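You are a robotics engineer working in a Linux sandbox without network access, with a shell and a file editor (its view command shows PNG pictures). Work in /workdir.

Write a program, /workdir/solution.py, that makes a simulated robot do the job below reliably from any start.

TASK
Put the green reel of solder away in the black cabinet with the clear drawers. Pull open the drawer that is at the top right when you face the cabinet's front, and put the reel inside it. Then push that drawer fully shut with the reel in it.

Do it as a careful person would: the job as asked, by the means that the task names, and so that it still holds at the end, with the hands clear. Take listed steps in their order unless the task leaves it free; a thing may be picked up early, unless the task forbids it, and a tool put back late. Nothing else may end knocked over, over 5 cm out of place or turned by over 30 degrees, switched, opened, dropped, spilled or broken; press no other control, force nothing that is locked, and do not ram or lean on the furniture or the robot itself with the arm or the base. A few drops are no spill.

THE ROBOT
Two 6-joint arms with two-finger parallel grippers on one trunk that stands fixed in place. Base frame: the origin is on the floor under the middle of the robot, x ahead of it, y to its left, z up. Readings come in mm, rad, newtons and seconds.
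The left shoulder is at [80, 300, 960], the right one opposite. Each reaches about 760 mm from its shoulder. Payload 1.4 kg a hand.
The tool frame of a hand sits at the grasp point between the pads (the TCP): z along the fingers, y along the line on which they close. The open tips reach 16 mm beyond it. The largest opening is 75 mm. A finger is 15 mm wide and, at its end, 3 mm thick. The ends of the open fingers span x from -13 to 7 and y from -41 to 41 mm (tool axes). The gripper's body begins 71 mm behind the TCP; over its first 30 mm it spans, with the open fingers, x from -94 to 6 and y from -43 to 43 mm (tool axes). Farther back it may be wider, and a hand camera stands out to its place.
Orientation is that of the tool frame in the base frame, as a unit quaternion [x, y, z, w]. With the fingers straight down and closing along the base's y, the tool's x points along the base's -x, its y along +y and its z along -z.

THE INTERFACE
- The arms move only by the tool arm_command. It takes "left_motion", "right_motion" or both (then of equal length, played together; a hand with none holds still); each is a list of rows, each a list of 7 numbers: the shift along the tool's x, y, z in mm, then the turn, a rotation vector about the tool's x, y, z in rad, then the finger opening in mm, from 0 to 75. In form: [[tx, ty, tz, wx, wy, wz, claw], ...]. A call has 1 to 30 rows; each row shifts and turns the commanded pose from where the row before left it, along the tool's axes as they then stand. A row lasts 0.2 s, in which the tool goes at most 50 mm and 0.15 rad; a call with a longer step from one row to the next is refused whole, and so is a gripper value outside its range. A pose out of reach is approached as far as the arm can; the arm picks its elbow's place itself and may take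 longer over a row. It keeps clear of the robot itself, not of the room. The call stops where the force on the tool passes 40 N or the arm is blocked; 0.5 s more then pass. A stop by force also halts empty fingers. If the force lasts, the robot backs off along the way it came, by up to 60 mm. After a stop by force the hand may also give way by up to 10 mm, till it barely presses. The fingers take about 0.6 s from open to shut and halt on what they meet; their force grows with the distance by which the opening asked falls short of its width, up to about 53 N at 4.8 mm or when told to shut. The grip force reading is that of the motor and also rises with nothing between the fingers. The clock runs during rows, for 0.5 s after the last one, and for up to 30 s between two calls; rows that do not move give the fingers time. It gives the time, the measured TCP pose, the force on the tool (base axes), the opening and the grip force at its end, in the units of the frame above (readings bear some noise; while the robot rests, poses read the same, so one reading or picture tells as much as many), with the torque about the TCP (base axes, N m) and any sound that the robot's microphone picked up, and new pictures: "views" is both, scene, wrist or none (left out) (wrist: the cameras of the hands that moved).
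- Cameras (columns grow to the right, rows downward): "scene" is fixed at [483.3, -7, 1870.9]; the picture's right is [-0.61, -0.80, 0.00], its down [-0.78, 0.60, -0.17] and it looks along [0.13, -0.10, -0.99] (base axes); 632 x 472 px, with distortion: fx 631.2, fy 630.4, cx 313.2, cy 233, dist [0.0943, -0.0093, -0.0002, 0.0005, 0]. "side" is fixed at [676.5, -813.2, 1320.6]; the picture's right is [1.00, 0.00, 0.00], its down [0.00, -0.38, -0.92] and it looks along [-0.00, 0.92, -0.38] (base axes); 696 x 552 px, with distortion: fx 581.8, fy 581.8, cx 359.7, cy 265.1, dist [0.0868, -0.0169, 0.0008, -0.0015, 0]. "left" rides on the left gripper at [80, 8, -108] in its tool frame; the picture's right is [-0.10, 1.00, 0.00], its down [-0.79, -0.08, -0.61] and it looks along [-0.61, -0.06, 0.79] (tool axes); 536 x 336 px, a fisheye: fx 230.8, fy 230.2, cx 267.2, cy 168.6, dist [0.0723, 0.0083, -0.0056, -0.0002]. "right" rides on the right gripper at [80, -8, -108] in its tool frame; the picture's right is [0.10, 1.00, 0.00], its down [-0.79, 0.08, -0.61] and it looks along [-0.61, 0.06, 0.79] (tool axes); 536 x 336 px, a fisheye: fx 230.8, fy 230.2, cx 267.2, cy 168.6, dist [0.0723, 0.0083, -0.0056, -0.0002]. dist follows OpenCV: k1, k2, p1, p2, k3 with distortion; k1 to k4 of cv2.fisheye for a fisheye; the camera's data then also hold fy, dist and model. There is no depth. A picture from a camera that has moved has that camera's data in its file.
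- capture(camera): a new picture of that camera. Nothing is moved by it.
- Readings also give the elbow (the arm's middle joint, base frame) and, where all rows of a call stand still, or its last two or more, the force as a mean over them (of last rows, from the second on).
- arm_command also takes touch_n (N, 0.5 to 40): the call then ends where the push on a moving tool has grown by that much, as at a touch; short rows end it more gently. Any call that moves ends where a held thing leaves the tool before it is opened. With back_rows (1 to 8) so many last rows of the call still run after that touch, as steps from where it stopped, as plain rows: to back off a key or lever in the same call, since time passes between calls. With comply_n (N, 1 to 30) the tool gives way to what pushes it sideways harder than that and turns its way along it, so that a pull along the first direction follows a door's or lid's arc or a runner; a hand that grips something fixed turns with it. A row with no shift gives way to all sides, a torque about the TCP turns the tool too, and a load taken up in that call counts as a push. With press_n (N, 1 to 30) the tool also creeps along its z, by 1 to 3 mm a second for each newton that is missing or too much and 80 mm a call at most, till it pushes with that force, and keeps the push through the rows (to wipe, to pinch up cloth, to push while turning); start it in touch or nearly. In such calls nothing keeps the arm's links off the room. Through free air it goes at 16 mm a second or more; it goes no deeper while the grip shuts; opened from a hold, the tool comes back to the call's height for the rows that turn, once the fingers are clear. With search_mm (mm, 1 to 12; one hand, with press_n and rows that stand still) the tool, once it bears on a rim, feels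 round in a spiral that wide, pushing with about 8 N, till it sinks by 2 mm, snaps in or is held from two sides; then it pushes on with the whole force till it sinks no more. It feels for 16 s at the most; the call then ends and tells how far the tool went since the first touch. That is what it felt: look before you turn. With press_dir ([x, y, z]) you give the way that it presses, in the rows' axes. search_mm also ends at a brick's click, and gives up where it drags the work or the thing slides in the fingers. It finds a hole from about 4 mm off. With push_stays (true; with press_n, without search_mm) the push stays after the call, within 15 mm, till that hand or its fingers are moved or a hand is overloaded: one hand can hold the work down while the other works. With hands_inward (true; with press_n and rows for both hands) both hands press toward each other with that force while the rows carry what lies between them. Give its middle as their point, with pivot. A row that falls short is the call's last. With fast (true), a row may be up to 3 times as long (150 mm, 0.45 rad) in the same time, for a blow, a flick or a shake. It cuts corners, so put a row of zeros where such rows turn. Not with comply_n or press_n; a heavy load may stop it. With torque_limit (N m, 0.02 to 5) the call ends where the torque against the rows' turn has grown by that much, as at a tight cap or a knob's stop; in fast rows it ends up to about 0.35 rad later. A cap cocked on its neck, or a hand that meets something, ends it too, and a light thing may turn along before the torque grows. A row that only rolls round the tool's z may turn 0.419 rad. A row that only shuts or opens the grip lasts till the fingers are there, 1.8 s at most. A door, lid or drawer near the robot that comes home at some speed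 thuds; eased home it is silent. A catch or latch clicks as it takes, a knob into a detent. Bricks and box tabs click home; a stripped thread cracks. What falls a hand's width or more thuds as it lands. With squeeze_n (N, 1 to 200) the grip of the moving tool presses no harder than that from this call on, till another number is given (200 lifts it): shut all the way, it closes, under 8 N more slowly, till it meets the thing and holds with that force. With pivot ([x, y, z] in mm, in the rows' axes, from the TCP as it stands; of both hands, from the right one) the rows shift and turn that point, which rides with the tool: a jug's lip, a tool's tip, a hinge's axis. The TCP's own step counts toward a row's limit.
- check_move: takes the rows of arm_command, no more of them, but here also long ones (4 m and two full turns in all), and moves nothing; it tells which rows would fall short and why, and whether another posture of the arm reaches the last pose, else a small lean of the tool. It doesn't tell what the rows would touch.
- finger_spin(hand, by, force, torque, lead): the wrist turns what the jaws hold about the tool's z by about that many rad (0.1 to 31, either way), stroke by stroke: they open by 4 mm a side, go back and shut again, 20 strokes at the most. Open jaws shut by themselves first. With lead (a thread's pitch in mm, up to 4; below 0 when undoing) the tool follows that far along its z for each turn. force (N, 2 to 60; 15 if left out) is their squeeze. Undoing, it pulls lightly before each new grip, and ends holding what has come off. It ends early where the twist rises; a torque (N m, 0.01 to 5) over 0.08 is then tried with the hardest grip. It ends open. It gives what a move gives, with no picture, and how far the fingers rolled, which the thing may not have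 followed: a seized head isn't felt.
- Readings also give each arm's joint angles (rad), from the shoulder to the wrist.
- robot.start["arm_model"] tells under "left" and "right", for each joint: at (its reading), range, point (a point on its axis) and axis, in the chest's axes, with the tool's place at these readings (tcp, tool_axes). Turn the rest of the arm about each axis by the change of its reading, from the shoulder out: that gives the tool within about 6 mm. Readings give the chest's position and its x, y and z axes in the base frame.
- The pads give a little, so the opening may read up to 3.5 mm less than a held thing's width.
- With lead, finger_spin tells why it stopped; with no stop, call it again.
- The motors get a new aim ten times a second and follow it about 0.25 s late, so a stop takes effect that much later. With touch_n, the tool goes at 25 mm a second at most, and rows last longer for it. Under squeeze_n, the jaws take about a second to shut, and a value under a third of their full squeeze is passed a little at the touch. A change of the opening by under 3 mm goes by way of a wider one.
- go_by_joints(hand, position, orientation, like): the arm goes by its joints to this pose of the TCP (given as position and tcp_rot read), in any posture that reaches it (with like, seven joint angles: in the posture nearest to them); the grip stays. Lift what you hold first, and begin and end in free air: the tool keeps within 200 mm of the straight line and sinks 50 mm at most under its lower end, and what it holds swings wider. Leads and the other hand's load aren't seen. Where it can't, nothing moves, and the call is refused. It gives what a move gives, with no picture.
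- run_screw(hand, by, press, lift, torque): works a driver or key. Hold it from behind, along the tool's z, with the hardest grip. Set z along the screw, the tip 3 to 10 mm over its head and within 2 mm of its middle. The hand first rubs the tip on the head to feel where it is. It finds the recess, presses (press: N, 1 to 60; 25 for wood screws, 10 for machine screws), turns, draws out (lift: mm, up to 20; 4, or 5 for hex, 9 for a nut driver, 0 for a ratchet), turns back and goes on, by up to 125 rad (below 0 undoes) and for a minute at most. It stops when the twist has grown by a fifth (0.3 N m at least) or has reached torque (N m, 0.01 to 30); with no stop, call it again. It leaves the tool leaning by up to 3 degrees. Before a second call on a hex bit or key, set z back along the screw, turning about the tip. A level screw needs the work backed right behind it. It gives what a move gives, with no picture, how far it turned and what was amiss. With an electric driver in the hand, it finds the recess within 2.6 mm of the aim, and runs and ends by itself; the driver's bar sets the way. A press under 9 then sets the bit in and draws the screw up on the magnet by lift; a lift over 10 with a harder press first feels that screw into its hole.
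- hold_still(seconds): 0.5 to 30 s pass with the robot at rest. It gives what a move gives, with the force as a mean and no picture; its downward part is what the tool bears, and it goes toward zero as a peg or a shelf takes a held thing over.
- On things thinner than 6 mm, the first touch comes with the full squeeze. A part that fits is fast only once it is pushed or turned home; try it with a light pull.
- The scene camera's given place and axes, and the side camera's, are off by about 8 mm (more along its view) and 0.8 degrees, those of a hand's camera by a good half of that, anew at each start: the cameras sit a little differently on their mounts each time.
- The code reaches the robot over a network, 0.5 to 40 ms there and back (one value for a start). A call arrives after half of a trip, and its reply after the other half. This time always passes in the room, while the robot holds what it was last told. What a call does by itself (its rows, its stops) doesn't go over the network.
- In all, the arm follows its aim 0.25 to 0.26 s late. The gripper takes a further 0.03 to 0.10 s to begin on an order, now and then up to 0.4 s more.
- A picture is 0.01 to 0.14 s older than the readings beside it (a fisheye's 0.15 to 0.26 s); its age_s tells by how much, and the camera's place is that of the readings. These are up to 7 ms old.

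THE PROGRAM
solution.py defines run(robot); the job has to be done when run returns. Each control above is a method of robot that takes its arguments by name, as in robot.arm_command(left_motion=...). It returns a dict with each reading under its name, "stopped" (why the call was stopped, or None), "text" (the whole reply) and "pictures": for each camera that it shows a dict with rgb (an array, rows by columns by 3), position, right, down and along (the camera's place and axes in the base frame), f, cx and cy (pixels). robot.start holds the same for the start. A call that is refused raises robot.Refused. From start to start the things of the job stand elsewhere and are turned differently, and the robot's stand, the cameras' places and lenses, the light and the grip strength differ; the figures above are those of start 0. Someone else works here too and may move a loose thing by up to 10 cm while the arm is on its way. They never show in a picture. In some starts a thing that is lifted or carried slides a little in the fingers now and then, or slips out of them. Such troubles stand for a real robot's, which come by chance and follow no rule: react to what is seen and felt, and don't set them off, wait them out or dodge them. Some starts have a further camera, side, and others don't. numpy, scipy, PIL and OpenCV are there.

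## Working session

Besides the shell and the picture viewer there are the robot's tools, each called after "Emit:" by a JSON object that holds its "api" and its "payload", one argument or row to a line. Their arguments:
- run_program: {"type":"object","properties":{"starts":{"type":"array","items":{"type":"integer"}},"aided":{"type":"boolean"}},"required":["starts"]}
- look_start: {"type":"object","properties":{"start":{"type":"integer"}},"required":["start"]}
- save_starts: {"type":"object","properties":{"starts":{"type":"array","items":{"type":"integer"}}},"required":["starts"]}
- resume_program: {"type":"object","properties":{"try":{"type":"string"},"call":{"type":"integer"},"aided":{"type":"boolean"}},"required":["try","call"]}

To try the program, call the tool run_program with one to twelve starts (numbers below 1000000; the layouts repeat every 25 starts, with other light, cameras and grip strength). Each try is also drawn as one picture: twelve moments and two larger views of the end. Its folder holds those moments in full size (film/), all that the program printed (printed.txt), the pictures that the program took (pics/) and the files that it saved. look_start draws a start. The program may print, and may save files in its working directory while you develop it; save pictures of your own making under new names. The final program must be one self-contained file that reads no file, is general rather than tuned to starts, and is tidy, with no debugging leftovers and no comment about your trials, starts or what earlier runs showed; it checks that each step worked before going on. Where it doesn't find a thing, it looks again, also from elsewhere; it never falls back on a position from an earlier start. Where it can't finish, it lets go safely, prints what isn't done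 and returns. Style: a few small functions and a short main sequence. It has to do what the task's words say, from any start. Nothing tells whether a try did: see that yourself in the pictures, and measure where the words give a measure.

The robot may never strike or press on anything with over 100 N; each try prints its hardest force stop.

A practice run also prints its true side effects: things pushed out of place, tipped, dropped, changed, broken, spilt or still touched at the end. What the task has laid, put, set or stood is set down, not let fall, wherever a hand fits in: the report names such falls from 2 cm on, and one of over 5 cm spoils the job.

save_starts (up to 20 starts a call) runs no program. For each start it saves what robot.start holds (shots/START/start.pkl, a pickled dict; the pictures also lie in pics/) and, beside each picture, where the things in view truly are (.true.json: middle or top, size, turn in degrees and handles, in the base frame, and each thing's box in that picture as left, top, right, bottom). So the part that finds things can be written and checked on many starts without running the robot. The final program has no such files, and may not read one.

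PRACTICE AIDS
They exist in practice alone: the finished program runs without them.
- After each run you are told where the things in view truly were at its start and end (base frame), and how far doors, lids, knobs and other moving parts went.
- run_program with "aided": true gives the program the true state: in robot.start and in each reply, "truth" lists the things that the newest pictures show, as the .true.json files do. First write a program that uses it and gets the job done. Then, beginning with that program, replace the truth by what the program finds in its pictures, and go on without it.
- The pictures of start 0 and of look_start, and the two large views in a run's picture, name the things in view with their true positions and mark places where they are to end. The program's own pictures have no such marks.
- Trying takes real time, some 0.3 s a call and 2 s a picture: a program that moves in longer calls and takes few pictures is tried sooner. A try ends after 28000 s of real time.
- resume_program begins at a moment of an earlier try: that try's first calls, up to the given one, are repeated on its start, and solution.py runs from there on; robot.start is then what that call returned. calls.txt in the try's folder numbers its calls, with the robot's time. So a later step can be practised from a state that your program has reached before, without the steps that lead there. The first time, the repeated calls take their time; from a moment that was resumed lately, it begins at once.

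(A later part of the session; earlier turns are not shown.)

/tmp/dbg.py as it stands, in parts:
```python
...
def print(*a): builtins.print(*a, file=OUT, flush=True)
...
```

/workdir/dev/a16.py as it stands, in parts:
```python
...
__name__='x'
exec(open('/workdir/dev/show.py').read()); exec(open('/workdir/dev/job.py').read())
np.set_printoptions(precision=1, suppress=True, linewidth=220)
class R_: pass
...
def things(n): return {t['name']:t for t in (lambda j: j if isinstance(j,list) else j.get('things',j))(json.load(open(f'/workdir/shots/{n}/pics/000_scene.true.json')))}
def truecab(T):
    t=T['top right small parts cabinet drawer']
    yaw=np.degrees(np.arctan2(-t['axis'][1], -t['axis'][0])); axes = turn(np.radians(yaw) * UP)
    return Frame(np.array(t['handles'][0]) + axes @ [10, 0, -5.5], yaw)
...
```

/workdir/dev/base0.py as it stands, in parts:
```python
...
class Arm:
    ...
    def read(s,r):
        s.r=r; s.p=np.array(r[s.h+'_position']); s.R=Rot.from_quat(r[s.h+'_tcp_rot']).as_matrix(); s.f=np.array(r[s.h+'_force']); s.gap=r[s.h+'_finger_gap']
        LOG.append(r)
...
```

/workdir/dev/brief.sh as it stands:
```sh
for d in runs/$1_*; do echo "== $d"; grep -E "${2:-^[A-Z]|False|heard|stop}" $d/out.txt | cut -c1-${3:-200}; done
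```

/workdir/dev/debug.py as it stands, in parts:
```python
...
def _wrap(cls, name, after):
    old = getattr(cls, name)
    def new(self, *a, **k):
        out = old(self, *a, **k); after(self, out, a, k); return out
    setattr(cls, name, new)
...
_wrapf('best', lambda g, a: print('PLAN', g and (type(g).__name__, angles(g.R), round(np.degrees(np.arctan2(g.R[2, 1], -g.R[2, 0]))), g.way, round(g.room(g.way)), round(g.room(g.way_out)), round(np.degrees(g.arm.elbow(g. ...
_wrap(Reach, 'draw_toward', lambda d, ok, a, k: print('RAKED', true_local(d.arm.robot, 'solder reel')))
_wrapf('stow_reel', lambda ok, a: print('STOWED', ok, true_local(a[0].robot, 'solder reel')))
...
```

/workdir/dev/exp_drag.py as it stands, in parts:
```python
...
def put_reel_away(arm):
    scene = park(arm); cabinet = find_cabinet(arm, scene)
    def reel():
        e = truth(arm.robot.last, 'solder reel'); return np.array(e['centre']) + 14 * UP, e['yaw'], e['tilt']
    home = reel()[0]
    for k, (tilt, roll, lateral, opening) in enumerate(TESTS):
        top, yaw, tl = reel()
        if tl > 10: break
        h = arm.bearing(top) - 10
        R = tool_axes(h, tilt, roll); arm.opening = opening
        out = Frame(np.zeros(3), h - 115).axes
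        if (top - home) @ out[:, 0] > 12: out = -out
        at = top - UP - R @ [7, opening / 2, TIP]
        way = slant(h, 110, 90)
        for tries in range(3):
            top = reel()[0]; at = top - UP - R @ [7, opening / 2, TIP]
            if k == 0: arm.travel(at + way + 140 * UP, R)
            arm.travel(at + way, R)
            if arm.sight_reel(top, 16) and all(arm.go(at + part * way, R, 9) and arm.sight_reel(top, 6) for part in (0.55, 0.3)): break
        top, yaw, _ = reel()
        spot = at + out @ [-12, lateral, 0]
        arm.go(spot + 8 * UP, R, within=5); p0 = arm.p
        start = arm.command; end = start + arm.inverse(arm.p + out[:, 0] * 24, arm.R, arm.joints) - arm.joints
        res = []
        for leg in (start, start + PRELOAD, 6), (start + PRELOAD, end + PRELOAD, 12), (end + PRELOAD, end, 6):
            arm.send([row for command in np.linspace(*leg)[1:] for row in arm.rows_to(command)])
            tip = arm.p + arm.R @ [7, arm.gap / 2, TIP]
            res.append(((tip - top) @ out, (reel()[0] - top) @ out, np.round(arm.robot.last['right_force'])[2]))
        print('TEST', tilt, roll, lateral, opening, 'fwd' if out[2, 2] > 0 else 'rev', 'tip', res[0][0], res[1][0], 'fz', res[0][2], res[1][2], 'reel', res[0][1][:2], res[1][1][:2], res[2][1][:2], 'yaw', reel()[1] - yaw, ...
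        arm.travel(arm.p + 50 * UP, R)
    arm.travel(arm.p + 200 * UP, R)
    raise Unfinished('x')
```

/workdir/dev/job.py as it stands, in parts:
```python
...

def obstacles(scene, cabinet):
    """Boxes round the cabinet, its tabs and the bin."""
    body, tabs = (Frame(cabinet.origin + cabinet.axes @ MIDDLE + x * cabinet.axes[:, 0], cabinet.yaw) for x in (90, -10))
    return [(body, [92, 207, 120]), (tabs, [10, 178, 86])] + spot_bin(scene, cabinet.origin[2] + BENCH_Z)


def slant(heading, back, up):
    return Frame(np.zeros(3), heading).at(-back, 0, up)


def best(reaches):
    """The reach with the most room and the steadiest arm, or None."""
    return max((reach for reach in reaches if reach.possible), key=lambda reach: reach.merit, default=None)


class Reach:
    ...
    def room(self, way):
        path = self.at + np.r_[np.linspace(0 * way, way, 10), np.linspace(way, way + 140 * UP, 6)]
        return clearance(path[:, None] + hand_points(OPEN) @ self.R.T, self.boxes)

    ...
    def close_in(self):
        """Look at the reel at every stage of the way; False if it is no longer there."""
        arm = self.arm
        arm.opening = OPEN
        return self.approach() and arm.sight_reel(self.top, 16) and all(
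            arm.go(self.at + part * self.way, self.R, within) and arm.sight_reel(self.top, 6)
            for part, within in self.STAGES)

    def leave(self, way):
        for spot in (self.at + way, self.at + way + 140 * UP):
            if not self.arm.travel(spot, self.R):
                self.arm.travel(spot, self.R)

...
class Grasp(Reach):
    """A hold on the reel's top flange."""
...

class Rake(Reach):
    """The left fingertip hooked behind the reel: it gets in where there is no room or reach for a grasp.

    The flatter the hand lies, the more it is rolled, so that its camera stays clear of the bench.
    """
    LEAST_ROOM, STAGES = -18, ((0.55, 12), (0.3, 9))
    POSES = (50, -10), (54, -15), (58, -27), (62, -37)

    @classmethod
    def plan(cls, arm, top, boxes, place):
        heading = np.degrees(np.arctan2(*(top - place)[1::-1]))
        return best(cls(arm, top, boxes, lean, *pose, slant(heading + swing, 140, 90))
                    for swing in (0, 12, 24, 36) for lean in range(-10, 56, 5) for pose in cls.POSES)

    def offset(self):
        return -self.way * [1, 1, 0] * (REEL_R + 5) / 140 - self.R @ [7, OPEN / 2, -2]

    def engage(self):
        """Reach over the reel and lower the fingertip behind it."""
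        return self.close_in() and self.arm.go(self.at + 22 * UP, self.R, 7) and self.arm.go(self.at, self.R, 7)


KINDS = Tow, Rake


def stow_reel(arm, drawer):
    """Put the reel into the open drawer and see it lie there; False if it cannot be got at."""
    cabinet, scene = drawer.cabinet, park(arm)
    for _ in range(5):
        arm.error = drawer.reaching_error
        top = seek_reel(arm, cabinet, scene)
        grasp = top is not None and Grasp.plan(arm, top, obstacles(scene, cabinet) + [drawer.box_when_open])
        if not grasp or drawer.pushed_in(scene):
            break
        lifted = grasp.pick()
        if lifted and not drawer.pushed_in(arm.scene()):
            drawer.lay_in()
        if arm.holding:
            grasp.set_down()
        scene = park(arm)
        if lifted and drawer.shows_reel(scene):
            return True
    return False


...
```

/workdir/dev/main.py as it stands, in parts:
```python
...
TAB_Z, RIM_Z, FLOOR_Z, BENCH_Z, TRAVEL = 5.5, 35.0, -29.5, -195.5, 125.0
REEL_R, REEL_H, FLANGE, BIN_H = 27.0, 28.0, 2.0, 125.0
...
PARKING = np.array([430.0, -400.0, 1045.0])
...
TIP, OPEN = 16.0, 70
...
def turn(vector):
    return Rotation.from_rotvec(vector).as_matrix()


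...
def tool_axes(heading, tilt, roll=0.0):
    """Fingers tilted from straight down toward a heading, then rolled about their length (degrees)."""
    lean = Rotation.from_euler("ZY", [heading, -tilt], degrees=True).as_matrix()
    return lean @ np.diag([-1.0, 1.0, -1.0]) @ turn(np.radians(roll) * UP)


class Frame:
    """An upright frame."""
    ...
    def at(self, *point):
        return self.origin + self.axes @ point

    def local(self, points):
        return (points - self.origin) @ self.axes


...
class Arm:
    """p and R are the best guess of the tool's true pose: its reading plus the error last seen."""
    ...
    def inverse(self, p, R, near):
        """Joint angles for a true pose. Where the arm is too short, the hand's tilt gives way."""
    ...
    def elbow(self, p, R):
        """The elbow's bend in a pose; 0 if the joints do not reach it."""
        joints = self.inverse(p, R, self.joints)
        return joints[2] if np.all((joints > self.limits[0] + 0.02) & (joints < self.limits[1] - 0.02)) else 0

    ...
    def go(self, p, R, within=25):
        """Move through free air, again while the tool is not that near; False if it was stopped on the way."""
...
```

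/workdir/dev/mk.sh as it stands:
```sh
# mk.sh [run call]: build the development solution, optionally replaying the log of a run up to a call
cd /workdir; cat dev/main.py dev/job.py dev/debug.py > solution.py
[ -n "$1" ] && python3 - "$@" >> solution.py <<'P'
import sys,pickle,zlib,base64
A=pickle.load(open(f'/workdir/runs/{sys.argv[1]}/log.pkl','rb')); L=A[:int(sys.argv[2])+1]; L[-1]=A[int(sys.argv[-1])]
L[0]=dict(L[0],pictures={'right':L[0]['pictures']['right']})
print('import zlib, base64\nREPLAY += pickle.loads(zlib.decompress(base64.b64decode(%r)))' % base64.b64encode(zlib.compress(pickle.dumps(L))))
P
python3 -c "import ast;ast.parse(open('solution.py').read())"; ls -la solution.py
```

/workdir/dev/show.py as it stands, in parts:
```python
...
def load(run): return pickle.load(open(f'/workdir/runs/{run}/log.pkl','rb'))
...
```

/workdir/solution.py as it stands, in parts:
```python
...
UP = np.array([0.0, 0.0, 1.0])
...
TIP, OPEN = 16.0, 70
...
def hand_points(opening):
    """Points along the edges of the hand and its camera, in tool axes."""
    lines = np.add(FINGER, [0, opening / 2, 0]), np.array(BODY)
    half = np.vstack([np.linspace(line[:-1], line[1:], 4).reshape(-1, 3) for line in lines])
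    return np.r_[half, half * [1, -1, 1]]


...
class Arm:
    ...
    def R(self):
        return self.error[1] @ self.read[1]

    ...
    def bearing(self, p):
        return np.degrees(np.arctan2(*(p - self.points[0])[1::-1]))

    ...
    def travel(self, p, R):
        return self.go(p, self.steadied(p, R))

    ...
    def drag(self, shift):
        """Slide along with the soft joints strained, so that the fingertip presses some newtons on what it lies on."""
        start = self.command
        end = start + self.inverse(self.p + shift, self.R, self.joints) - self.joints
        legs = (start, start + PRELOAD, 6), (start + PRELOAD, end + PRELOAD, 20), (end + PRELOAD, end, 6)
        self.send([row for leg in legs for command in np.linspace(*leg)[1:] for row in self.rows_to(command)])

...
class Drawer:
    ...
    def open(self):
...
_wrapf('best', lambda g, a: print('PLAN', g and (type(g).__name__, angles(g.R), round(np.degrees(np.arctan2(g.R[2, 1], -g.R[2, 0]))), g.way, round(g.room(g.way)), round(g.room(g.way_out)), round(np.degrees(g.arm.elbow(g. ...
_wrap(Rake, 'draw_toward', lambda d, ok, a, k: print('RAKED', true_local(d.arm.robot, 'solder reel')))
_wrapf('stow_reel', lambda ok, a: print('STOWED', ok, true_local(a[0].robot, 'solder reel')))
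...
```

```bash
cd /workdir; sh dev/brief.sh 046 '^TEST|stopped|False' 220
```

```text
== runs/046_start1
 t47.2 p [ 689.4 -289.   807.9] [-8. 59.] e82 miss [-0.5  0.8 -0.8] lag [0. 0. 0. 0. 0. 0.] f [-2.  0.  0.] gap 69.6 | 0.0 ([684, -280, 754], 0) stopped in row 5 (right hand): the arm was blocked (hand on something outsi
 t51.0 p [ 677.8 -295.8  805.5] [-6. 60.] e89 miss [-12.1  -6.   -3.2] lag [0. 0. 0. 0. 0. 0.] f [-4.  0.  2.] gap 69.6 | 0.0 ([684, -280, 754], 0) stopped in row 14 (right hand): the arm was blocked (hand on something o
TEST 58 -45 0 70 fwd tip [-12.4  -0.1   6.2] [-0.9 -6.5  4.2] fz 0.0 2.0 reel [0. 0.] [0. 0.] [1.7 1.1] yaw 0.0 0
 t73.3 p [ 704.6 -300.2  810.1] [-8. 59.] e77 miss [2.4 0.5 1.4] lag [0. 0. 0. 0. 0. 0.] f [-1. -0.  1.] gap 69.6 | 0.0 ([683, -282, 754], 0) stopped in row 5 (right hand): the arm was blocked (hand on something outside)
 t77.2 p [ 691.9 -306.8  807.7] [-6. 60.] e84 miss [-10.3  -6.1  -1. ] lag [0. 0. 0. 0. 0. 0.] f [-3.  1.  2.] gap 69.6 | 0.0 ([683, -282, 754], 0) stopped in row 14 (right hand): the arm was blocked (hand on something o
TEST 58 -45 16 70 fwd tip [-13.8  18.4   8.5] [-2.1 11.   6.6] fz 1.0 2.0 reel [0. 0.] [0. 0.] [2.2 0.3] yaw 0.0 0
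 t99.3 p [ 676.4 -288.4  810.9] [-10.  59.] e87 miss [ 1.9 -3.3  2.3] lag [0. 0. 0. 0. 0. 0.] f [-0. -0.  0.] gap 69.6 | 0.0 ([682, -284, 754], 0) stopped in row 5 (right hand): the arm was blocked (hand on something out
 t103.2 p [ 664.1 -295.   807.6] [-7. 60.] e93 miss [-10.4  -9.9  -1. ] lag [0. 0. 0. 0. 0. 0.] f [-2. -0.  1.] gap 69.6 | 0.0 ([678, -285, 754], 0) stopped in row 14 (right hand): the arm was blocked (hand on something 
TEST 58 -45 -16 70 fwd tip [-10.3 -11.2   9.1] [  1.7 -18.6   6.2] fz 0.0 1.0 reel [0. 0.] [ 3.  -2.8] [ 3.  -2.8] yaw 1.0 0
 t138.8 p [ 694.1 -287.1  814.2] [-8. 69.] e89 miss [0.2 4.8 1. ] lag [0. 0. 0. 0. 0. 0.] f [-1. -1.  0.] gap 70.1 | 0.0 ([677, -285, 754], 0) stopped in row 5 (right hand): the arm was blocked (hand on something outside
 t142.6 p [ 683.1 -293.6  815. ] [-5. 71.] e95 miss [-10.8  -1.7   1.8] lag [0. 0. 0. 0. 0. 0.] f [-2.  0.  2.] gap 70.1 | 0.0 ([667, -291, 754], 0) stopped in row 14 (right hand): the arm was blocked (hand on something 
TEST 68 -65 16 70 fwd tip [-16.   14.1   7.9] [-5.7  9.   9. ] fz 0.0 2.0 reel [0. 0.] [10.5 -5. ] [14.1 -1.4] yaw -2.0 0
 t170.5 p [ 655.8 -316.3  815.6] [-10.  70.] e103 miss [0.9 0.5 2.4] lag [0. 0. 0. 0. 0. 0.] f [-0.  0.  2.] gap 70.2 | 0.0 ([665, -299, 754], 0) stopped in row 5 (right hand): the arm was blocked (hand on something outs
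 t174.3 p [ 657.4 -313.5  814.6] [-15.  69.] e99 miss [2.5 3.3 1.4] lag [0. 0. 0. 0. 0. 0.] f [-1.  0.  1.] gap 70.2 | 0.0 ([666, -299, 754], 0) stopped in row 14 (right hand): the arm was blocked (hand on something outs
TEST 68 -65 0 70 rev tip [-10.7  -1.8  -9.4] [-10.3  -2.   -7.8] fz 2.0 1.0 reel [0. 0.] [ 0.6 -0.8] [12.  -1.4] yaw 1.0 0
 t196.8 p [ 650.4 -320.9  800.3] [-9. 51.] e88 miss [2.5 0.1 0.8] lag [0. 0. 0. 0. 0. 0.] f [-0. -0.  2.] gap 70.2 | 0.0 ([673, -290, 754], 0) stopped in row 5 (right hand): the arm was blocked (hand on something outside
 t200.7 p [ 659.3 -306.1  799.6] [-10.  51.] e85 miss [11.4 14.9  0.1] lag [0. 0. 0. 0. 0. 0.] f [-1.  0.  1.] gap 70.2 | 0.0 ([673, -290, 754], 0) stopped in row 14 (right hand): the arm was blocked (hand on something o
TEST 50 -20 16 70 rev tip [-9.8 13.4 -8. ] [ 7.6 14.  -7.4] fz 2.0 1.0 reel [0. 0.] [0. 0.] [0. 0.] yaw 0.0 0
 t222.6 p [ 663.5 -330.   799.5] [-9. 51.] e83 miss [2.3 0.  0. ] lag [0. 0. 0. 0. 0. 0.] f [-2.  0.  1.] gap 70.2 | 0.0 ([673, -290, 754], 0) stopped in row 5 (right hand): the arm was blocked (hand on something outside
 t226.5 p [ 669.5 -315.9  798.6] [-10.  50.] e79 miss [ 8.3 14.1 -0.9] lag [0. 0. 0. 0. 0. 0.] f [-1. -0.  0.] gap 70.2 | 0.0 ([673, -290, 754], 0) stopped in row 14 (right hand): the arm was blocked (hand on something o
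TEST 50 -20 0 70 rev tip [-10.1  -2.3  -7.4] [ 5.   0.6 -6.5] fz 1.0 0.0 reel [0. 0.] [0. 0.] [0. 0.] yaw 0.0 0
 t245.2 p [ 624.4 -263.7  885.2] [-6. 74.] e114 miss [23.4  7.9 60.1] lag [0. 0. 0. 0. 0. 0.] f [-0.  1.  1.] gap 0.1 | 0.0 ([673, -290, 754], 0) stopped in row 15 (right hand): the arm was blocked (hand on something out
 t256.4 p [ 612.7 -267.2  876.1] [-7. 71.] e116 miss [11.8  4.4 51. ] lag [0. 0. 0. 0. 0. 0.] f [-2.  0.  2.] gap 0.1 | 0.0 ([673, -290, 754], 0) stopped in row 14 (right hand): the force on the tool passed its limit at 
 t263.2 p [ 572.4 -286.4  843. ] [-14.  62.] e121 miss [-28.6 -14.9  17.9] lag [0. 0. 0. 0. 0. 0.] f [ 2. -1. -2.] gap 0.3 | 0.0 ([673, -290, 754], 0) stopped in row 12 (right hand): the force on the tool passed its limi
 t274.6 p [ 629.8 -338.4  825.6] [-23.  71.] e104 miss [-10.9 -56.4  42. ] lag [0. 0. 0. 0. 0. 0.] f [-9. -1.  3.] gap 0.1 | 0.0 ([684, -297, 754], 0) stopped in row 16 (right hand): the arm was blocked (hand on somethin
 t276.6 p [ 633.  -341.6  827.4] [-22.  72.] e104 miss [ -7.7 -59.6  43.8] lag [0. 0. 0. 0. 0. 0.] f [1. 1. 1.] gap 0.0 | 0.0 ([684, -297, 754], 0) stopped in row 5 (right hand): the arm was blocked (hand on something ou
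TEST 62 -80 16 0 rev tip [-68.8 -11.7 -53.2] [-73.4  -3.8 -39.5] fz 1.0 24.0 reel [  0.4 -13. ] [  0.4 -13. ] [  0.4 -13. ] yaw 1.0 0
 t302.9 p [ 611.1 -319.5  885. ] [-21.  73.] e112 miss [ -2.1 -40.9  59.9] lag [0. 0. 0. 0. 0. 0.] f [-4. -2.  3.] gap 0.0 | 0.0 ([737, -323, 754], 0) stopped in row 13 (right hand): the force on the tool passed its limi
 t309.5 p [ 646.7 -343.5  879.6] [-18.  66.] e102 miss [-18.5 -39.9  54.5] lag [0. 0. 0. 0. 0. 0.] f [-2.  0.  2.] gap 0.0 | 0.0 ([773, -332, 754], 0) stopped in row 12 (right hand): the force on the tool passed its limi
 t324.3 p [ 708.4 -338.6  903.4] [-16.  75.] e86 miss [  7.2 -26.   78.3] lag [0. 0. 0. 0. 0. 0.] f [-7. -1.  4.] gap 0.0 | 0.0 ([792, -335, 754], 0) stopped in row 15 (right hand): the arm was blocked (hand on something
 t333.0 p [ 774.4 -317.6  856.9] [-7. 73.] e59 miss [20.4 15.2 73.3] lag [0. 0. 0. 0. 0. 0.] f [-7. -0.  3.] gap 0.0 | 0.0 ([792, -335, 754], 0) stopped in row 16 (right hand): the arm was blocked (hand on something outs
 t335.1 p [ 768.7 -318.8  847.6] [-8. 68.] e59 miss [14.7 14.  64. ] lag [0. 0. 0. 0. 0. 0.] f [-4. -1.  2.] gap 0.0 | 0.0 ([792, -335, 754], 0) stopped in row 5 (right hand): the arm was blocked (hand on something outsi
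 t338.9 p [ 770.8 -326.2  838.4] [-14.  66.] e51 miss [16.8  6.6 54.8] lag [0. 0. 0. 0. 0. 0.] f [-5. -0.  2.] gap 0.0 | 0.0 ([792, -335, 754], 0) stopped in row 14 (right hand): the arm was blocked (hand on something ou
TEST 62 -80 0 0 rev tip [  0.5  12.5 -72.4] [ -6.2   6.6 -63.2] fz 2.0 2.0 reel [0. 0.] [0. 0.] [0. 0.] yaw 0.0 0
reel 131 False 0.0 0.96 shift [0. 0. 0.] offset [-3.  -5.9  8.7] twist [-2.2  4.8  0.9] p [ 679.  -305.9  869.5]
reel 133 False 0.0 0.95 shift [0. 0. 0.] offset [-3.  -5.9  8.7] twist [-2.2  4.8  0.9] p [ 677.6 -309.3  871.9]
reel 135 False 0.0 0.55 shift [0. 0. 0.] offset [-3.  -5.9  8.7] twist [-2.2  4.8  0.9] p [ 679.3 -309.   876.5]
 t364.9 p [ 814.8 -406.2  887.4] [-20.  86.] e30 miss [  9.  -72.3  96.1] lag [0. 0. 0. 0. 0. 0.] f [-10.  -2.   6.] gap 0.0 | -0.0 ([811, -355, 754], 0) stopped in row 21 (right hand): the arm was blocked (hand on somet
 t367.1 p [ 815.2 -409.   894. ] [-20.  87.] e31 miss [  9.4 -75.1 102.7] lag [0. 0. 0. 0. 0. 0.] f [-14.   0.   4.] gap 0.0 | -0.0 ([811, -355, 754], 0) stopped in row 5 (right hand): the arm was blocked (hand on someth
 t370.9 p [ 799.  -412.4  888.6] [-19.  87.] e47 miss [ -6.8 -78.5  97.3] lag [0. 0. 0. 0. 0. 0.] f [-14.   0.   4.] gap 0.0 | -0.0 ([811, -355, 754], 0) stopped in row 14 (right hand): the arm was blocked (hand on somet
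TEST 45 0 16 0 fwd tip [ 39.9  78.6 118.1] [ 52.3  67.7 112.6] fz 4.0 4.0 reel [ 4.2 27.3] [ 4.2 27.3] [ 4.2 27.3] yaw 3.0 0
```

```bash
cd /workdir; python3 - <<'E'
s=open('dev/exp_drag.py').read()
s='TESTS = [(68,-65,0,70),(74,-75,0,70),(80,-70,0,70),(70,-80,0,35),(64,-85,0,0),(74,-90,0,0),(64,-55,0,70),(60,-62,0,35),(62,75,0,0),(74,70,0,35),(80,80,0,70),(62,60,0,0),(68,65,0,70),(58,-45,0,70)]\n'+s.split('\n',1)[1]
s=s.replace("[7, opening / 2, TIP]","[7, -np.sign(roll) * (opening / 2 + 3), TIP]").replace("[7, arm.gap / 2, TIP]","[7, -np.sign(roll) * (opening / 2 + 3), TIP]")
a=s.index("        start = arm.command"); b=s.index("        arm.travel(arm.p + 50")
s=s[:a]+'''        arm.drag(out[:, 0] * 30)
        tip = arm.p + arm.R @ [7, -np.sign(roll) * (opening / 2 + 3), TIP]
        print('TEST', tilt, roll, lateral, opening, 'fwd' if out[2, 2] > 0 else 'rev', 'hand', ((arm.p - p0) @ out)[:2], 'tipz', (tip - top)[2].round(), 'reel', ((reel()[0] - top) @ out)[:2], 'yaw', reel()[1] - yaw, reel()[2], 'bench', ((at + hand_points(opening) @ R.T)[:, 2].min() - top[2] + 28).round())
'''+s[b:]
s=s.replace("arm.travel(arm.p + 50 * UP, R)","arm.travel(arm.p + 40 * UP, R); arm.travel(at + way + 100 * UP, R)").replace("            if k == 0: arm.travel(at + way + 140 * UP, R)","            arm.travel(at + way + 100 * UP, R)").replace("h = arm.bearing(top) - 10","h = arm.bearing(top)").replace("out @ [-12, lateral, 0]","out @ [-14, lateral, 0]")
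open('dev/exp_drag.py','w').write(s)
E
cat dev/main_043.py dev/job_043.py /tmp/dbg.py dev/exp_drag.py > solution.py
```

```text
(no output)
```

Emit:
{"api": "run_program", "payload": {
  "starts": [3],
  "aided": true
}}

```text
start 3: the program ran to its end; ended at 494 s after 163 calls; force stops 0; side effects: none; picture: runs/047_start3/film.png
truly, at the start (base frame, mm): top right small parts cabinet drawer middle [769.0, -165.0, 925.0], slid to 0.0 (shut 0.0, open 125.0); solder reel middle [566.0, -127.0, 754.0], turned 168.0 degrees; top right small parts cabinet drawer inside top [770.0, -166.0, 906.0], turned -135.0 degrees; used adapter board middle [403.0, 304.0, 744.0], turned -135.0 degrees; insulating tape middle [590.0, 244.0, 749.0], turned -135.0 degrees; pencil middle [580.0, 481.0, 744.0], turned -135.0 degrees; parts bin middle [559.0, 78.0, 802.0], turned -135.0 degrees; box of wood screws middle [668.0, -251.0, 766.0], turned -51.0 degrees; steel parts dish middle [721.0, 269.0, 761.0], turned -135.0 degrees; used adapter board middle [608.0, 49.0, 748.0], turned -149.0 degrees; used adapter board middle [607.0, 1.0, 748.0], turned -127.0 degrees; middle right small parts cabinet drawer middle [769.0, -165.0, 848.0], slid to 0.0 (shut 0.0, open 125.0); small circuit board middle [748.0, -144.0, 755.0], turned -128.0 degrees; bottom right small parts cabinet drawer middle [769.0, -165.0, 770.0], slid to 0.0 (shut 0.0, open 125.0); tester's TEST key middle [800.0, 412.0, 764.0], slid to -0.0 (shut 0.0, open 2.0); pliers middle [803.0, 156.0, 748.0], turned -126.0 degrees
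truly, at the end (base frame, mm): top right small parts cabinet drawer middle [769.0, -165.0, 925.0], slid to 0.0 (shut 0.0, open 125.0); solder reel middle [578.0, -141.0, 754.0], turned 167.0 degrees; top right small parts cabinet drawer inside top [770.0, -166.0, 906.0], turned -135.0 degrees; used adapter board middle [403.0, 304.0, 744.0], turned -135.0 degrees; insulating tape middle [590.0, 244.0, 749.0], turned -135.0 degrees; pencil middle [580.0, 481.0, 744.0], turned -135.0 degrees; parts bin middle [559.0, 78.0, 802.0], turned -135.0 degrees; steel parts dish middle [721.0, 269.0, 761.0], turned -135.0 degrees; used adapter board middle [608.0, 49.0, 748.0], turned -149.0 degrees; box of wood screws middle [668.0, -251.0, 766.0], turned -51.0 degrees; used adapter board middle [607.0, 1.0, 748.0], turned -127.0 degrees; tester's TEST key middle [800.0, 412.0, 764.0], slid to -0.0 (shut 0.0, open 2.0); pliers middle [803.0, 156.0, 748.0], turned -126.0 degrees
truly, parts that move: top right small parts cabinet drawer slides from 0 (shut) to 125 (open) mm: 0 at the start, 0 to 0 on the way, 0 at the end; middle right small parts cabinet drawer slides from 0 (shut) to 125 (open) mm: 0 at the start, 0 to 0 on the way, 0 at the end; bottom right small parts cabinet drawer slides from 0 (shut) to 125 (open) mm: 0 at the start, 0 to 0 on the way, 0 at the end; tester's TEST key slides from 0 (shut) to 2 (open) mm: -0 at the start, -0 to -0 on the way, -0 at the end; top third small parts cabinet drawer slides from 0 (shut) to 125 (open) mm: 0 at the start, 0 to 0 on the way, 0 at the end; middle third small parts cabinet drawer slides from 0 (shut) to 125 (open) mm: 0 at the start, 0 to 0 on the way, 0 at the end; bottom third small parts cabinet drawer slides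 from 0 (shut) to 125 (open) mm: 0 at the start, 0 to 0 on the way, 0 at the end
```

```bash
cd /workdir; sh dev/brief.sh 047 '^TEST|stopped|False' 200
```

```text
== runs/047_start3
TEST 68 -65 0 70 fwd hand [24.6 -1.4] tipz 3.0 reel [18.1 -0.1] yaw -1.0 0 bench 27.0
TEST 74 -75 0 70 rev hand [22.7 -2.5] tipz 3.0 reel [16.1 -6.8] yaw 0.0 0 bench 28.0
TEST 80 -70 0 70 fwd hand [27.4 -5. ] tipz 1.0 reel [20.8 -5.6] yaw 0.0 0 bench 23.0
TEST 70 -80 0 35 rev hand [25.6 -1.4] tipz 3.0 reel [17.8 -4.4] yaw 1.0 0 bench 28.0
TEST 64 -85 0 0 fwd hand [25.9 -3.3] tipz 1.0 reel [15.7 -5.1] yaw 0.0 0 bench 28.0
TEST 74 -90 0 0 rev hand [21.4 -0.5] tipz 1.0 reel [14.6 -2.9] yaw 0.0 0 bench 13.0
TEST 64 -55 0 70 fwd hand [25.4 -3.1] tipz 2.0 reel [18.2 -0.8] yaw -1.0 0 bench 27.0
TEST 60 -62 0 35 rev hand [24.1 -1.9] tipz 5.0 reel [13.2 -7.1] yaw 1.0 0 bench 27.0
TEST 62 75 0 0 fwd hand [21.8 -4.7] tipz 2.0 reel [13.9 -6.2] yaw 0.0 0 bench 28.0
TEST 74 70 0 35 rev hand [27.5  0.7] tipz 1.0 reel [22.7 -2.5] yaw -1.0 0 bench 22.0
TEST 80 80 0 70 fwd hand [23.4 -2.2] tipz 4.0 reel [18.5 -2.8] yaw 3.0 0 bench 22.0
TEST 62 60 0 0 rev hand [25.3  0.5] tipz 1.0 reel [20.  -5.1] yaw 0.0 0 bench 19.0
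TEST 68 65 0 70 fwd hand [24.1 -3.4] tipz 3.0 reel [17.5 -3. ] yaw -2.0 0 bench 27.0
TEST 58 -45 0 70 rev hand [25.1  0.3] tipz 3.0 reel [ 6.8 -5.1] yaw 0.0 0 bench 27.0
```

```bash
cd /workdir; cp dev/job.py dev/job_tow.py; cp dev/job_043.py dev/job.py; python3 - <<'E'
s=open('dev/job.py').read()
a=s.index('class Rake('); b=s.index('def stow_reel')
s=s[:a]+'''class Rake(Reach):
    """A fingertip on the reel's top: it gets in where there is no room or reach for a grasp.

    The hand lies flat and on its side: so the fingertip grips well, and the camera stays clear of the bench.
    """
    LEAST_ROOM, STAGES = -22, ((0.55, 12), (0.3, 9))
    POSES = (64, -58, OPEN), (72, -68, OPEN), (80, -72, OPEN), (70, -75, 35), (64, -85, 0), (62, 70, 0), (74, 70, 35)

    @classmethod
    def plan(cls, arm, top, boxes, place):
        heading = np.degrees(np.arctan2(*(top - place)[1::-1]))
        return best(cls(arm, top, boxes, lean, *pose, slant(heading + swing, 140, 90))
                    for swing in (0, 20, -20, 40) for lean in range(-10, 66, 5) for pose in cls.POSES)

    def contact(self):
        return [7, -np.sign(self.R[2, 1]) * (self.opening / 2 + 3), TIP]

    def find_way_out(self):
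        return self.way * [0.5, 0.5, 0]

    def draw_toward(self, place):
        """Press lightly on the reel and slide it out along the way the hand came."""
        arm, out = self.arm, self.way_out / np.linalg.norm(self.way_out)
        if not (self.close_in() and arm.go(self.at + 8 * UP, self.R, within=9) and np.linalg.norm(arm.p - self.at) < 22):
            return self.leave(self.way)
        slide = out * np.clip((place - self.top) @ out + 20, 35, 90)
        arm.drag(slide)
        self.leave(slide + 135 * UP)


'''+s[b:]
open('dev/job.py','w').write(s)
d=open('dev/debug.py').read()
d=d.replace("_wrap(Reach, 'draw_toward'","_wrap(Rake, 'draw_toward'").replace(")))), g.way",")))), g.opening, g.way")
open('dev/debug.py','w').write(d)
E
cat > dev/a43.py <<'E'
import sys,time
args=sys.argv[1:]; sys.argv=['x','g']
exec(open('/workdir/dev/a16.py').read())
rob=R_(); rob.start=pickle.load(open('/workdir/shots/0/start.pkl','rb')); arm=Arm(rob)
arm.joints=arm.inverse(PARKING,tool_axes(0,50),arm.joints)
spot_bin=lambda s,z:[(Frame(cab.at(-247.5,23,BENCH_Z),cab.yaw),[120,78,125])]
for a in args:
  cab={'A':Frame(np.array([787,-73,935.5]),0),'B':Frame(np.array([787,-173,935.5]),0),'C':Frame(np.array([717,-113,935.5]),-45)}[a]; print(a); place=cab.at(-108,-112,BENCH_Z+REEL_H)
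  exact=[(Frame(cab.at(90,153,-77.5),cab.yaw),[90,207,120]),(Frame(cab.at(-10,153,-77.5),cab.yaw),[10,178,86])]
  for X,Y in ((-46,-48),(-45,-75),(-80,-34),(-76,-54),(-60,-35),(-95,-25),(-95,-55),(-62,-75),(-42,-120)):
    row=''
    for off,tw in (([10,12,2],[-4,1,4]),([-3,0,10],[0,0,0]),([-17,0,17],[0,-2,0])):
      arm.error=np.array(off,float),turn(np.radians(tw))
      top=cab.at(X,Y,BENCH_Z+REEL_H); b=obstacles(None,cab)
      g=Grasp.plan(arm,top,b+[(Frame(cab.at(-72, 0, 0), cab.yaw), [78, 53, 40])]) or Rake.plan(arm,top,b,place)
      if not g: row+=' '*20+'----'+' '*20+'|'; continue
      rm=[min(type(g).room(type('o',(),dict(at=g.at,R=g.R,boxes=bb,opening=g.opening)),w) for w in (g.way,g.way_out)) for bb in (exact,b[1:])]
      row+=f' {type(g).__name__[0]} c{rm[0]:3.0f} b{rm[1]:3.0f} l{(np.degrees(np.arctan2(g.R[1,2],g.R[0,2]))-arm.bearing(top)):3.0f} t{np.degrees(np.arccos(-g.R[2,2])):.0f}/{np.degrees(np.arctan2(g.R[2,1],-g.R[2,0])):3.0f} o{g.opening:2} w{np.degrees(np.arctan2(-g.way[1],-g.way[0]))-cab.yaw:3.0f} e{np.degrees(arm.elbow(g.at,g.R)):2.0f} |'
    print(f'{X:4}{Y:4}',row,flush=True)
E
nproc; (python3 dev/a43.py A > /tmp/A.txt & python3 dev/a43.py B > /tmp/B.txt & python3 dev/a43.py C > /tmp/C.txt & wait); cat /tmp/[ABC].txt
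```

```text
2
A
 -46 -48  R c 18 b 11 l 60 t70/-75 o35 w 66 e40 | R c 19 b  0 l 45 t80/-72 o70 w 66 e52 | R c 19 b  0 l 45 t80/-72 o70 w 66 e39 |
 -45 -75  R c 47 b 22 l 50 t64/-85 o 0 w 50 e62 | R c 30 b 23 l 45 t80/-72 o70 w 50 e55 | R c 30 b 23 l 45 t80/-72 o70 w 50 e44 |
 -80 -34  R c 34 b  9 l 65 t80/-72 o70 w 70 e53 | R c 34 b  6 l 60 t80/-72 o70 w 70 e43 | R c 34 b  2 l 55 t80/-72 o70 w 70 e42 |
 -76 -54  R c 54 b 22 l 40 t74/ 70 o35 w 61 e52 | R c 39 b 18 l 55 t80/-72 o70 w 61 e55 | R c 40 b 14 l 50 t80/-72 o70 w 61 e53 |
 -60 -35  R c 14 b  8 l 60 t80/-72 o70 w 78 e50 | R c 15 b  2 l 55 t80/-72 o70 w 78 e41 | R c 15 b -2 l 50 t80/-72 o70 w 58 e37 |
 -95 -25  R c 64 b  1 l 40 t62/ 70 o 0 w 62 e48 | R c 65 b -3 l 40 t74/ 70 o35 w 62 e39 | R c 49 b -7 l 60 t80/-72 o70 w 82 e38 |
 -95 -55  R c 72 b 23 l 40 t62/ 70 o 0 w 57 e53 | R c 73 b 13 l 35 t62/ 70 o 0 w 57 e43 | R c 55 b 10 l 55 t80/-72 o70 w 77 e56 |
 -62 -75  R c 49 b 32 l 60 t70/-75 o35 w 59 e56 | R c 41 b 33 l 50 t80/-72 o70 w 59 e58 | R c 42 b 23 l 45 t80/-72 o70 w 59 e55 |
 -42-120  G c 43 b 24 l  0 t52/ -0 o70 w  9 e51 | R c 74 b 30 l 35 t64/-85 o 0 w 33 e67 | R c 74 b 30 l 35 t64/-85 o 0 w 33 e57 |
B
 -46 -48  R c 19 b  4 l 55 t80/-72 o70 w 66 e62 | R c 19 b  4 l 55 t80/-72 o70 w 66 e48 | R c 23 b -7 l  0 t64/-58 o70 w 86 e54 |
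 -45 -75  R c 32 b 21 l 60 t70/-75 o35 w 50 e53 | R c 31 b 16 l 50 t80/-72 o70 w 50 e57 | R c 31 b 16 l 50 t80/-72 o70 w 50 e46 |
 -80 -34  R c 52 b  7 l 50 t74/ 70 o35 w 50 e43 | R c 34 b -2 l 60 t80/-72 o70 w 70 e58 | R c 34 b -2 l 60 t80/-72 o70 w 70 e46 |
 -76 -54  R c 55 b 25 l 50 t74/ 70 o35 w 61 e41 | R c 40 b 15 l 60 t80/-72 o70 w 61 e57 | R c 40 b 15 l 60 t80/-72 o70 w 61 e45 |
 -60 -35  R c 14 b  5 l 65 t80/-72 o70 w 78 e53 | R c 15 b -1 l 60 t80/-72 o70 w 58 e45 | R c 24 b-11 l  5 t64/-58 o70 w 98 e62 |
 -95 -25  R c 63 b  5 l 50 t62/ 70 o 0 w 62 e36 | R c 48 b-12 l 60 t80/-72 o70 w 82 e65 | R c 48 b-12 l 60 t80/-72 o70 w 82 e55 |
 -95 -55  R c 73 b 16 l 45 t62/ 70 o 0 w 57 e53 | R c 72 b 10 l 45 t74/ 70 o35 w 57 e49 | R c 56 b  8 l 60 t80/-72 o70 w 77 e57 |
 -62 -75  R c 42 b 27 l 55 t80/-72 o70 w 59 e70 | R c 42 b 27 l 55 t80/-72 o70 w 59 e59 | R c 42 b 27 l 55 t80/-72 o70 w 59 e49 |
 -42-120  G c 45 b 26 l 10 t52/  0 o70 w 11 e53 | G c 41 b 19 l  5 t52/ -0 o70 w  6 e41 | R c 64 b 35 l 45 t70/-75 o35 w 33 e51 |
C
 -46 -48  R c 32 b 27 l 20 t64/-85 o 0 w 86 e106 | R c 32 b 27 l 20 t64/-85 o 0 w 86 e100 | R c 32 b 27 l 20 t64/-85 o 0 w 86 e94 |
 -45 -75  G c 20 b 34 l 15 t52/  0 o70 w 76 e95 | G c 20 b 34 l 15 t52/  0 o70 w 76 e86 | G c 20 b 34 l 15 t52/  0 o70 w 76 e78 |
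 -80 -34  R c 42 b 31 l  5 t62/ 70 o 0 w 70 e101 | R c 42 b 31 l  5 t62/ 70 o 0 w 70 e93 | R c 42 b 31 l  5 t62/ 70 o 0 w 70 e87 |
 -76 -54  G c 18 b  3 l 30 t52/  0 o70 w 95 e88 | G c 18 b  3 l 30 t52/  0 o70 w 95 e77 | G c 18 b  3 l 30 t52/  0 o70 w 95 e68 |
 -60 -35  R c 40 b 35 l 40 t64/-85 o 0 w 98 e100 | R c 40 b 35 l 40 t64/-85 o 0 w 98 e91 | R c 40 b 35 l 40 t64/-85 o 0 w 98 e85 |
 -95 -25  R c 33 b 18 l 10 t62/ 70 o 0 w 82 e98 | R c 33 b 18 l 10 t62/ 70 o 0 w 82 e90 | R c 33 b 18 l 10 t62/ 70 o 0 w 82 e83 |
 -95 -55  R c 61 b 29 l 10 t62/ 70 o 0 w 77 e107 | R c 61 b 29 l 10 t62/ 70 o 0 w 77 e99 | R c 61 b 29 l 10 t62/ 70 o 0 w 77 e93 |
 -62 -75  G c 26 b 19 l 15 t52/  0 o70 w 78 e97 | G c 26 b 19 l 15 t52/  0 o70 w 78 e89 | G c 26 b 19 l 15 t52/  0 o70 w 78 e81 |
 -42-120  G c 42 b 53 l 25 t42/  0 o70 w 84 e93 | G c 42 b 53 l 25 t42/  0 o70 w 84 e84 | G c 42 b 53 l 25 t42/  0 o70 w 84 e75 |
```

```bash
cd /workdir; python3 - <<'E'
import sys; sys.argv=['x','g']
exec(open('/workdir/dev/a16.py').read())
seen={}
for n in range(25):
    T=things(n); cab=truecab(T)
    for f in glob.glob(f'/workdir/shots/{n}/pics/*.true.json'):
        j=json.load(open(f)); j=j if isinstance(j,list) else j.get('things',j)
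        for t in j:
            if 'centre' in t and 'size' in t:
                l=cab.local(np.array(t['centre']))
                if -400<l[0]<200 and l[1]<130 and 'reel' not in t['name']: seen.setdefault((t['name'],tuple((l/3).round()*3),tuple(t['size']),round((t['yaw']-cab.yaw)/3)*3),set()).add(n)
for k,v in seen.items(): print(k[0],np.array(k[1]),k[2:],len(v))
E
```

```text
parts bin [-246.   24. -132.] ((150.0, 235.0, 125.0), -90) 18
used adapter board [-192.   39. -186.] ((52.0, 24.0, 8.0), -105) 2
box of wood screws [  63. -132. -168.] ((112.0, 72.0, 52.0), -6) 11
used adapter board [-192.   36. -186.] ((52.0, 24.0, 8.0), -105) 11
used adapter board [-159.    3. -186.] ((52.0, 24.0, 8.0), -81) 11
small circuit board [  45.    0. -180.] ((42.0, 30.0, 7.0), -84) 1
```

```bash
cd /workdir; python3 - <<'E'
s=open('dev/job.py').read()
a=s.index('def obstacles('); b=s.index('def slant(')
s=s[:a]+'''def obstacles(scene, cabinet):
    """Boxes round the cabinet, the low things beside it and the bin."""
    fixed = ((80, 153, -76), [100, 207, 120]), ((63, -115, BENCH_Z), [63, 63, 56])
    return ([(Frame(cabinet.at(*middle), cabinet.yaw), half) for middle, half in fixed]
            + spot_bin(scene, cabinet.origin[2] + BENCH_Z))


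'''+s[b:]
open('dev/job.py','w').write(s)
t=open('dev/a43.py').read()
t=t.replace("(exact,b[1:])","(exact,b[2:],b[1:2])").replace("b{rm[1]:3.0f}","b{rm[1]:3.0f} s{rm[2]:3.0f}")
open('dev/a43.py','w').write(t)
E
(python3 dev/a43.py A > /tmp/A.txt & python3 dev/a43.py C > /tmp/C.txt & wait); cat /tmp/[AC].txt
```

```text
A
 -46 -48  R c 18 b  2 s 11 l 55 t70/-75 o35 w 66 e52 | R c 19 b  0 s 24 l 45 t80/-72 o70 w 66 e52 | R c 19 b  0 s 24 l 45 t80/-72 o70 w 66 e39 |
 -45 -75  R c 47 b 22 s 43 l 50 t64/-85 o 0 w 50 e62 | R c 30 b 23 s 44 l 45 t80/-72 o70 w 50 e55 | R c 30 b 23 s 44 l 45 t80/-72 o70 w 50 e44 |
 -80 -34  R c 52 b  6 s 35 l 40 t74/ 70 o35 w 50 e51 | R c 34 b  6 s  8 l 60 t80/-72 o70 w 70 e43 | R c 34 b  2 s 17 l 55 t80/-72 o70 w 70 e42 |
 -76 -54  R c 54 b 22 s 35 l 40 t74/ 70 o35 w 61 e52 | R c 39 b 18 s 22 l 55 t80/-72 o70 w 61 e55 | R c 40 b 14 s 30 l 50 t80/-72 o70 w 61 e53 |
 -60 -35  R c  6 b  1 s  3 l 55 t72/-68 o70 w 78 e54 | R c 15 b  2 s  1 l 55 t80/-72 o70 w 78 e41 | R c 15 b -2 s 14 l 50 t80/-72 o70 w 58 e37 |
 -95 -25  R c 64 b  1 s 46 l 40 t62/ 70 o 0 w 62 e48 | R c 65 b -3 s 47 l 40 t74/ 70 o35 w 62 e39 | R c 49 b -7 s 17 l 60 t80/-72 o70 w 82 e38 |
 -95 -55  R c 72 b 23 s 51 l 40 t62/ 70 o 0 w 57 e53 | R c 73 b 13 s 59 l 35 t62/ 70 o 0 w 57 e43 | R c 55 b 10 s 31 l 55 t80/-72 o70 w 77 e56 |
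 -62 -75  R c 49 b 32 s 34 l 60 t70/-75 o35 w 59 e56 | R c 41 b 33 s 46 l 50 t80/-72 o70 w 59 e58 | R c 42 b 23 s 54 l 45 t80/-72 o70 w 59 e55 |
 -42-120  G c 43 b 24 s 25 l  0 t52/ -0 o70 w  9 e51 | R c 74 b 30 s 39 l 35 t64/-85 o 0 w 33 e67 | R c 74 b 30 s 39 l 35 t64/-85 o 0 w 33 e57 |
C
 -46 -48  R c 30 b 11 s 12 l-10 t62/ 70 o 0 w 46 e104 | R c 30 b 11 s 12 l-10 t62/ 70 o 0 w 46 e97 | R c 30 b 11 s 12 l-10 t62/ 70 o 0 w 46 e91 |
 -45 -75  G c 27 b 30 s  7 l  5 t52/  0 o70 w 66 e96 | G c 27 b 30 s  7 l  5 t52/  0 o70 w 66 e88 | G c 27 b 30 s  7 l  5 t52/  0 o70 w 66 e80 |
 -80 -34  R c 51 b 18 s 25 l -5 t62/ 70 o 0 w 70 e104 | R c 51 b 18 s 25 l -5 t62/ 70 o 0 w 70 e97 | R c 51 b 18 s 25 l -5 t62/ 70 o 0 w 70 e91 |
 -76 -54  G c 18 b  3 s 18 l 30 t52/  0 o70 w 95 e88 | G c 18 b  3 s 18 l 30 t52/  0 o70 w 95 e77 | G c 18 b  3 s 18 l 30 t52/  0 o70 w 95 e68 |
 -60 -35  R c 32 b 15 s 11 l -5 t62/ 70 o 0 w 58 e102 | R c 32 b 15 s 11 l -5 t62/ 70 o 0 w 58 e94 | R c 32 b 15 s 11 l -5 t62/ 70 o 0 w 58 e88 |
 -95 -25  R c 42 b 15 s 18 l  5 t62/ 70 o 0 w 82 e101 | R c 42 b 15 s 18 l  5 t62/ 70 o 0 w 82 e93 | R c 42 b 15 s 18 l  5 t62/ 70 o 0 w 82 e86 |
 -95 -55  R c 71 b 26 s 28 l  0 t62/ 70 o 0 w 77 e111 | R c 71 b 26 s 28 l  0 t62/ 70 o 0 w 77 e104 | R c 71 b 26 s 28 l  0 t62/ 70 o 0 w 77 e98 |
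 -62 -75  G c 26 b 19 s 19 l 15 t52/  0 o70 w 78 e97 | G c 26 b 19 s 19 l 15 t52/  0 o70 w 78 e89 | G c 26 b 19 s 19 l 15 t52/  0 o70 w 78 e81 |
 -42-120  G c 41 b 35 s 20 l-40 t47/  0 o70 w 19 e88 | G c 41 b 35 s 20 l-40 t47/  0 o70 w 19 e82 | G c 41 b 35 s 20 l-40 t47/  0 o70 w 19 e74 |
```

```bash
cd /workdir; sh dev/mk.sh 043_start18 50 50
```

```text
-rw-r--r-- 1 agent agent 4582881 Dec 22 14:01 solution.py
```

Emit:
{"api": "resume_program", "payload": {
  "try": "043_start18",
  "call": 60,
  "aided": true
}}

```text
start 18: the program ran to its end; ended at 419 s after 79 calls; force stops 0; side effects: none; picture: runs/048_start18/film.png
truly, at the start (base frame, mm): top right small parts cabinet drawer middle [860.0, -73.0, 925.0], slid to 0.0 (shut 0.0, open 125.0); solder reel middle [682.0, -173.0, 754.0], turned -72.0 degrees; tester's TEST key middle [474.0, 357.0, 764.0], slid to -0.0 (shut 0.0, open 2.0); cell tester's contact clip middle [465.0, 383.0, 770.0], turned to -0.0 degrees (shut 0.0, open 100.0); cell tester middle [495.0, 380.0, 754.0], turned -96.0 degrees; pencil middle [270.0, 250.0, 744.0], turned -90.0 degrees; steel parts dish middle [520.0, 200.0, 761.0], turned -90.0 degrees; rechargeable cell middle [488.0, 475.0, 742.0], turned -66.0 degrees; rechargeable cell middle [529.0, 448.0, 742.0], turned -116.0 degrees; insulating tape middle [445.0, 90.0, 749.0], turned -90.0 degrees; small circuit board middle [450.0, 520.0, 744.0], turned -83.0 degrees; cross screwdriver middle [660.0, 330.0, 755.0], turned -6.0 degrees; cell charger's contact clip middle [600.0, 475.0, 770.0], turned to -0.0 degrees (shut 0.0, open 100.0); small circuit board middle [542.0, 518.0, 744.0], turned -89.0 degrees; pliers middle [658.0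, 178.0, 748.0], turned -81.0 degrees; parts bin middle [540.0, -50.0, 802.0], turned -90.0 degrees
truly, at the end (base frame, mm): top right small parts cabinet drawer middle [860.0, -73.0, 925.0], slid to -0.0 (shut 0.0, open 125.0); solder reel middle [853.0, -67.0, 920.0], turned -116.0 degrees; tester's TEST key middle [474.0, 357.0, 764.0], slid to -0.0 (shut 0.0, open 2.0); cell tester's contact clip middle [465.0, 383.0, 770.0], turned to -0.0 degrees (shut 0.0, open 100.0); cell tester middle [495.0, 380.0, 754.0], turned -96.0 degrees; pencil middle [270.0, 250.0, 744.0], turned -90.0 degrees; steel parts dish middle [520.0, 200.0, 761.0], turned -90.0 degrees; rechargeable cell middle [488.0, 475.0, 742.0], turned -66.0 degrees; rechargeable cell middle [529.0, 448.0, 742.0], turned -116.0 degrees; insulating tape middle [445.0, 90.0, 749.0], turned -90.0 degrees; small circuit board middle [450.0, 520.0, 744.0], turned -83.0 degrees; cross screwdriver middle [660.0, 330.0, 755.0], turned -6.0 degrees; cell charger's contact clip middle [600.0, 475.0, 770.0], turned to -0.0 degrees (shut 0.0, open 100.0); small circuit board middle [542.0, 518.0, 744.0], turned -89.0 degrees; pliers middle [658.0, 178.0, 748.0], turned -81.0 degrees; cell charger middle [641.0, 475.0, 757.0], turned -90.0 degrees
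truly, parts that move: top right small parts cabinet drawer slides from 0 (shut) to 125 (open) mm: 0 at the start, 0 to 124.8 on the way, -0 at the end; tester's TEST key slides from 0 (shut) to 2 (open) mm: -0 at the start, -0 to -0 on the way, -0 at the end; cell tester's contact clip turns from 0 (shut) to 100 (open) degrees: -0 at the start, -0 to -0 on the way, -0 at the end; cell charger's contact clip turns from 0 (shut) to 100 (open) degrees: -0 at the start, -0 to -0 on the way, -0 at the end; middle right small parts cabinet drawer slides from 0 (shut) to 125 (open) mm: 0 at the start, 0 to 0 on the way, 0 at the end; bottom right small parts cabinet drawer slides from 0 (shut) to 125 (open) mm: 0 at the start, 0 to 0 on the way, 0 at the end; middle third small parts cabinet drawer slides from 0 (shut) to 125 (open) mm: 0 at the start, 0 to 0 on the way, 0 at the end; top third small parts cabinet drawer slides from 0 (shut) to 125 (open) mm: 0 at the start, 0 to 0 on the way, 0 at the end
```

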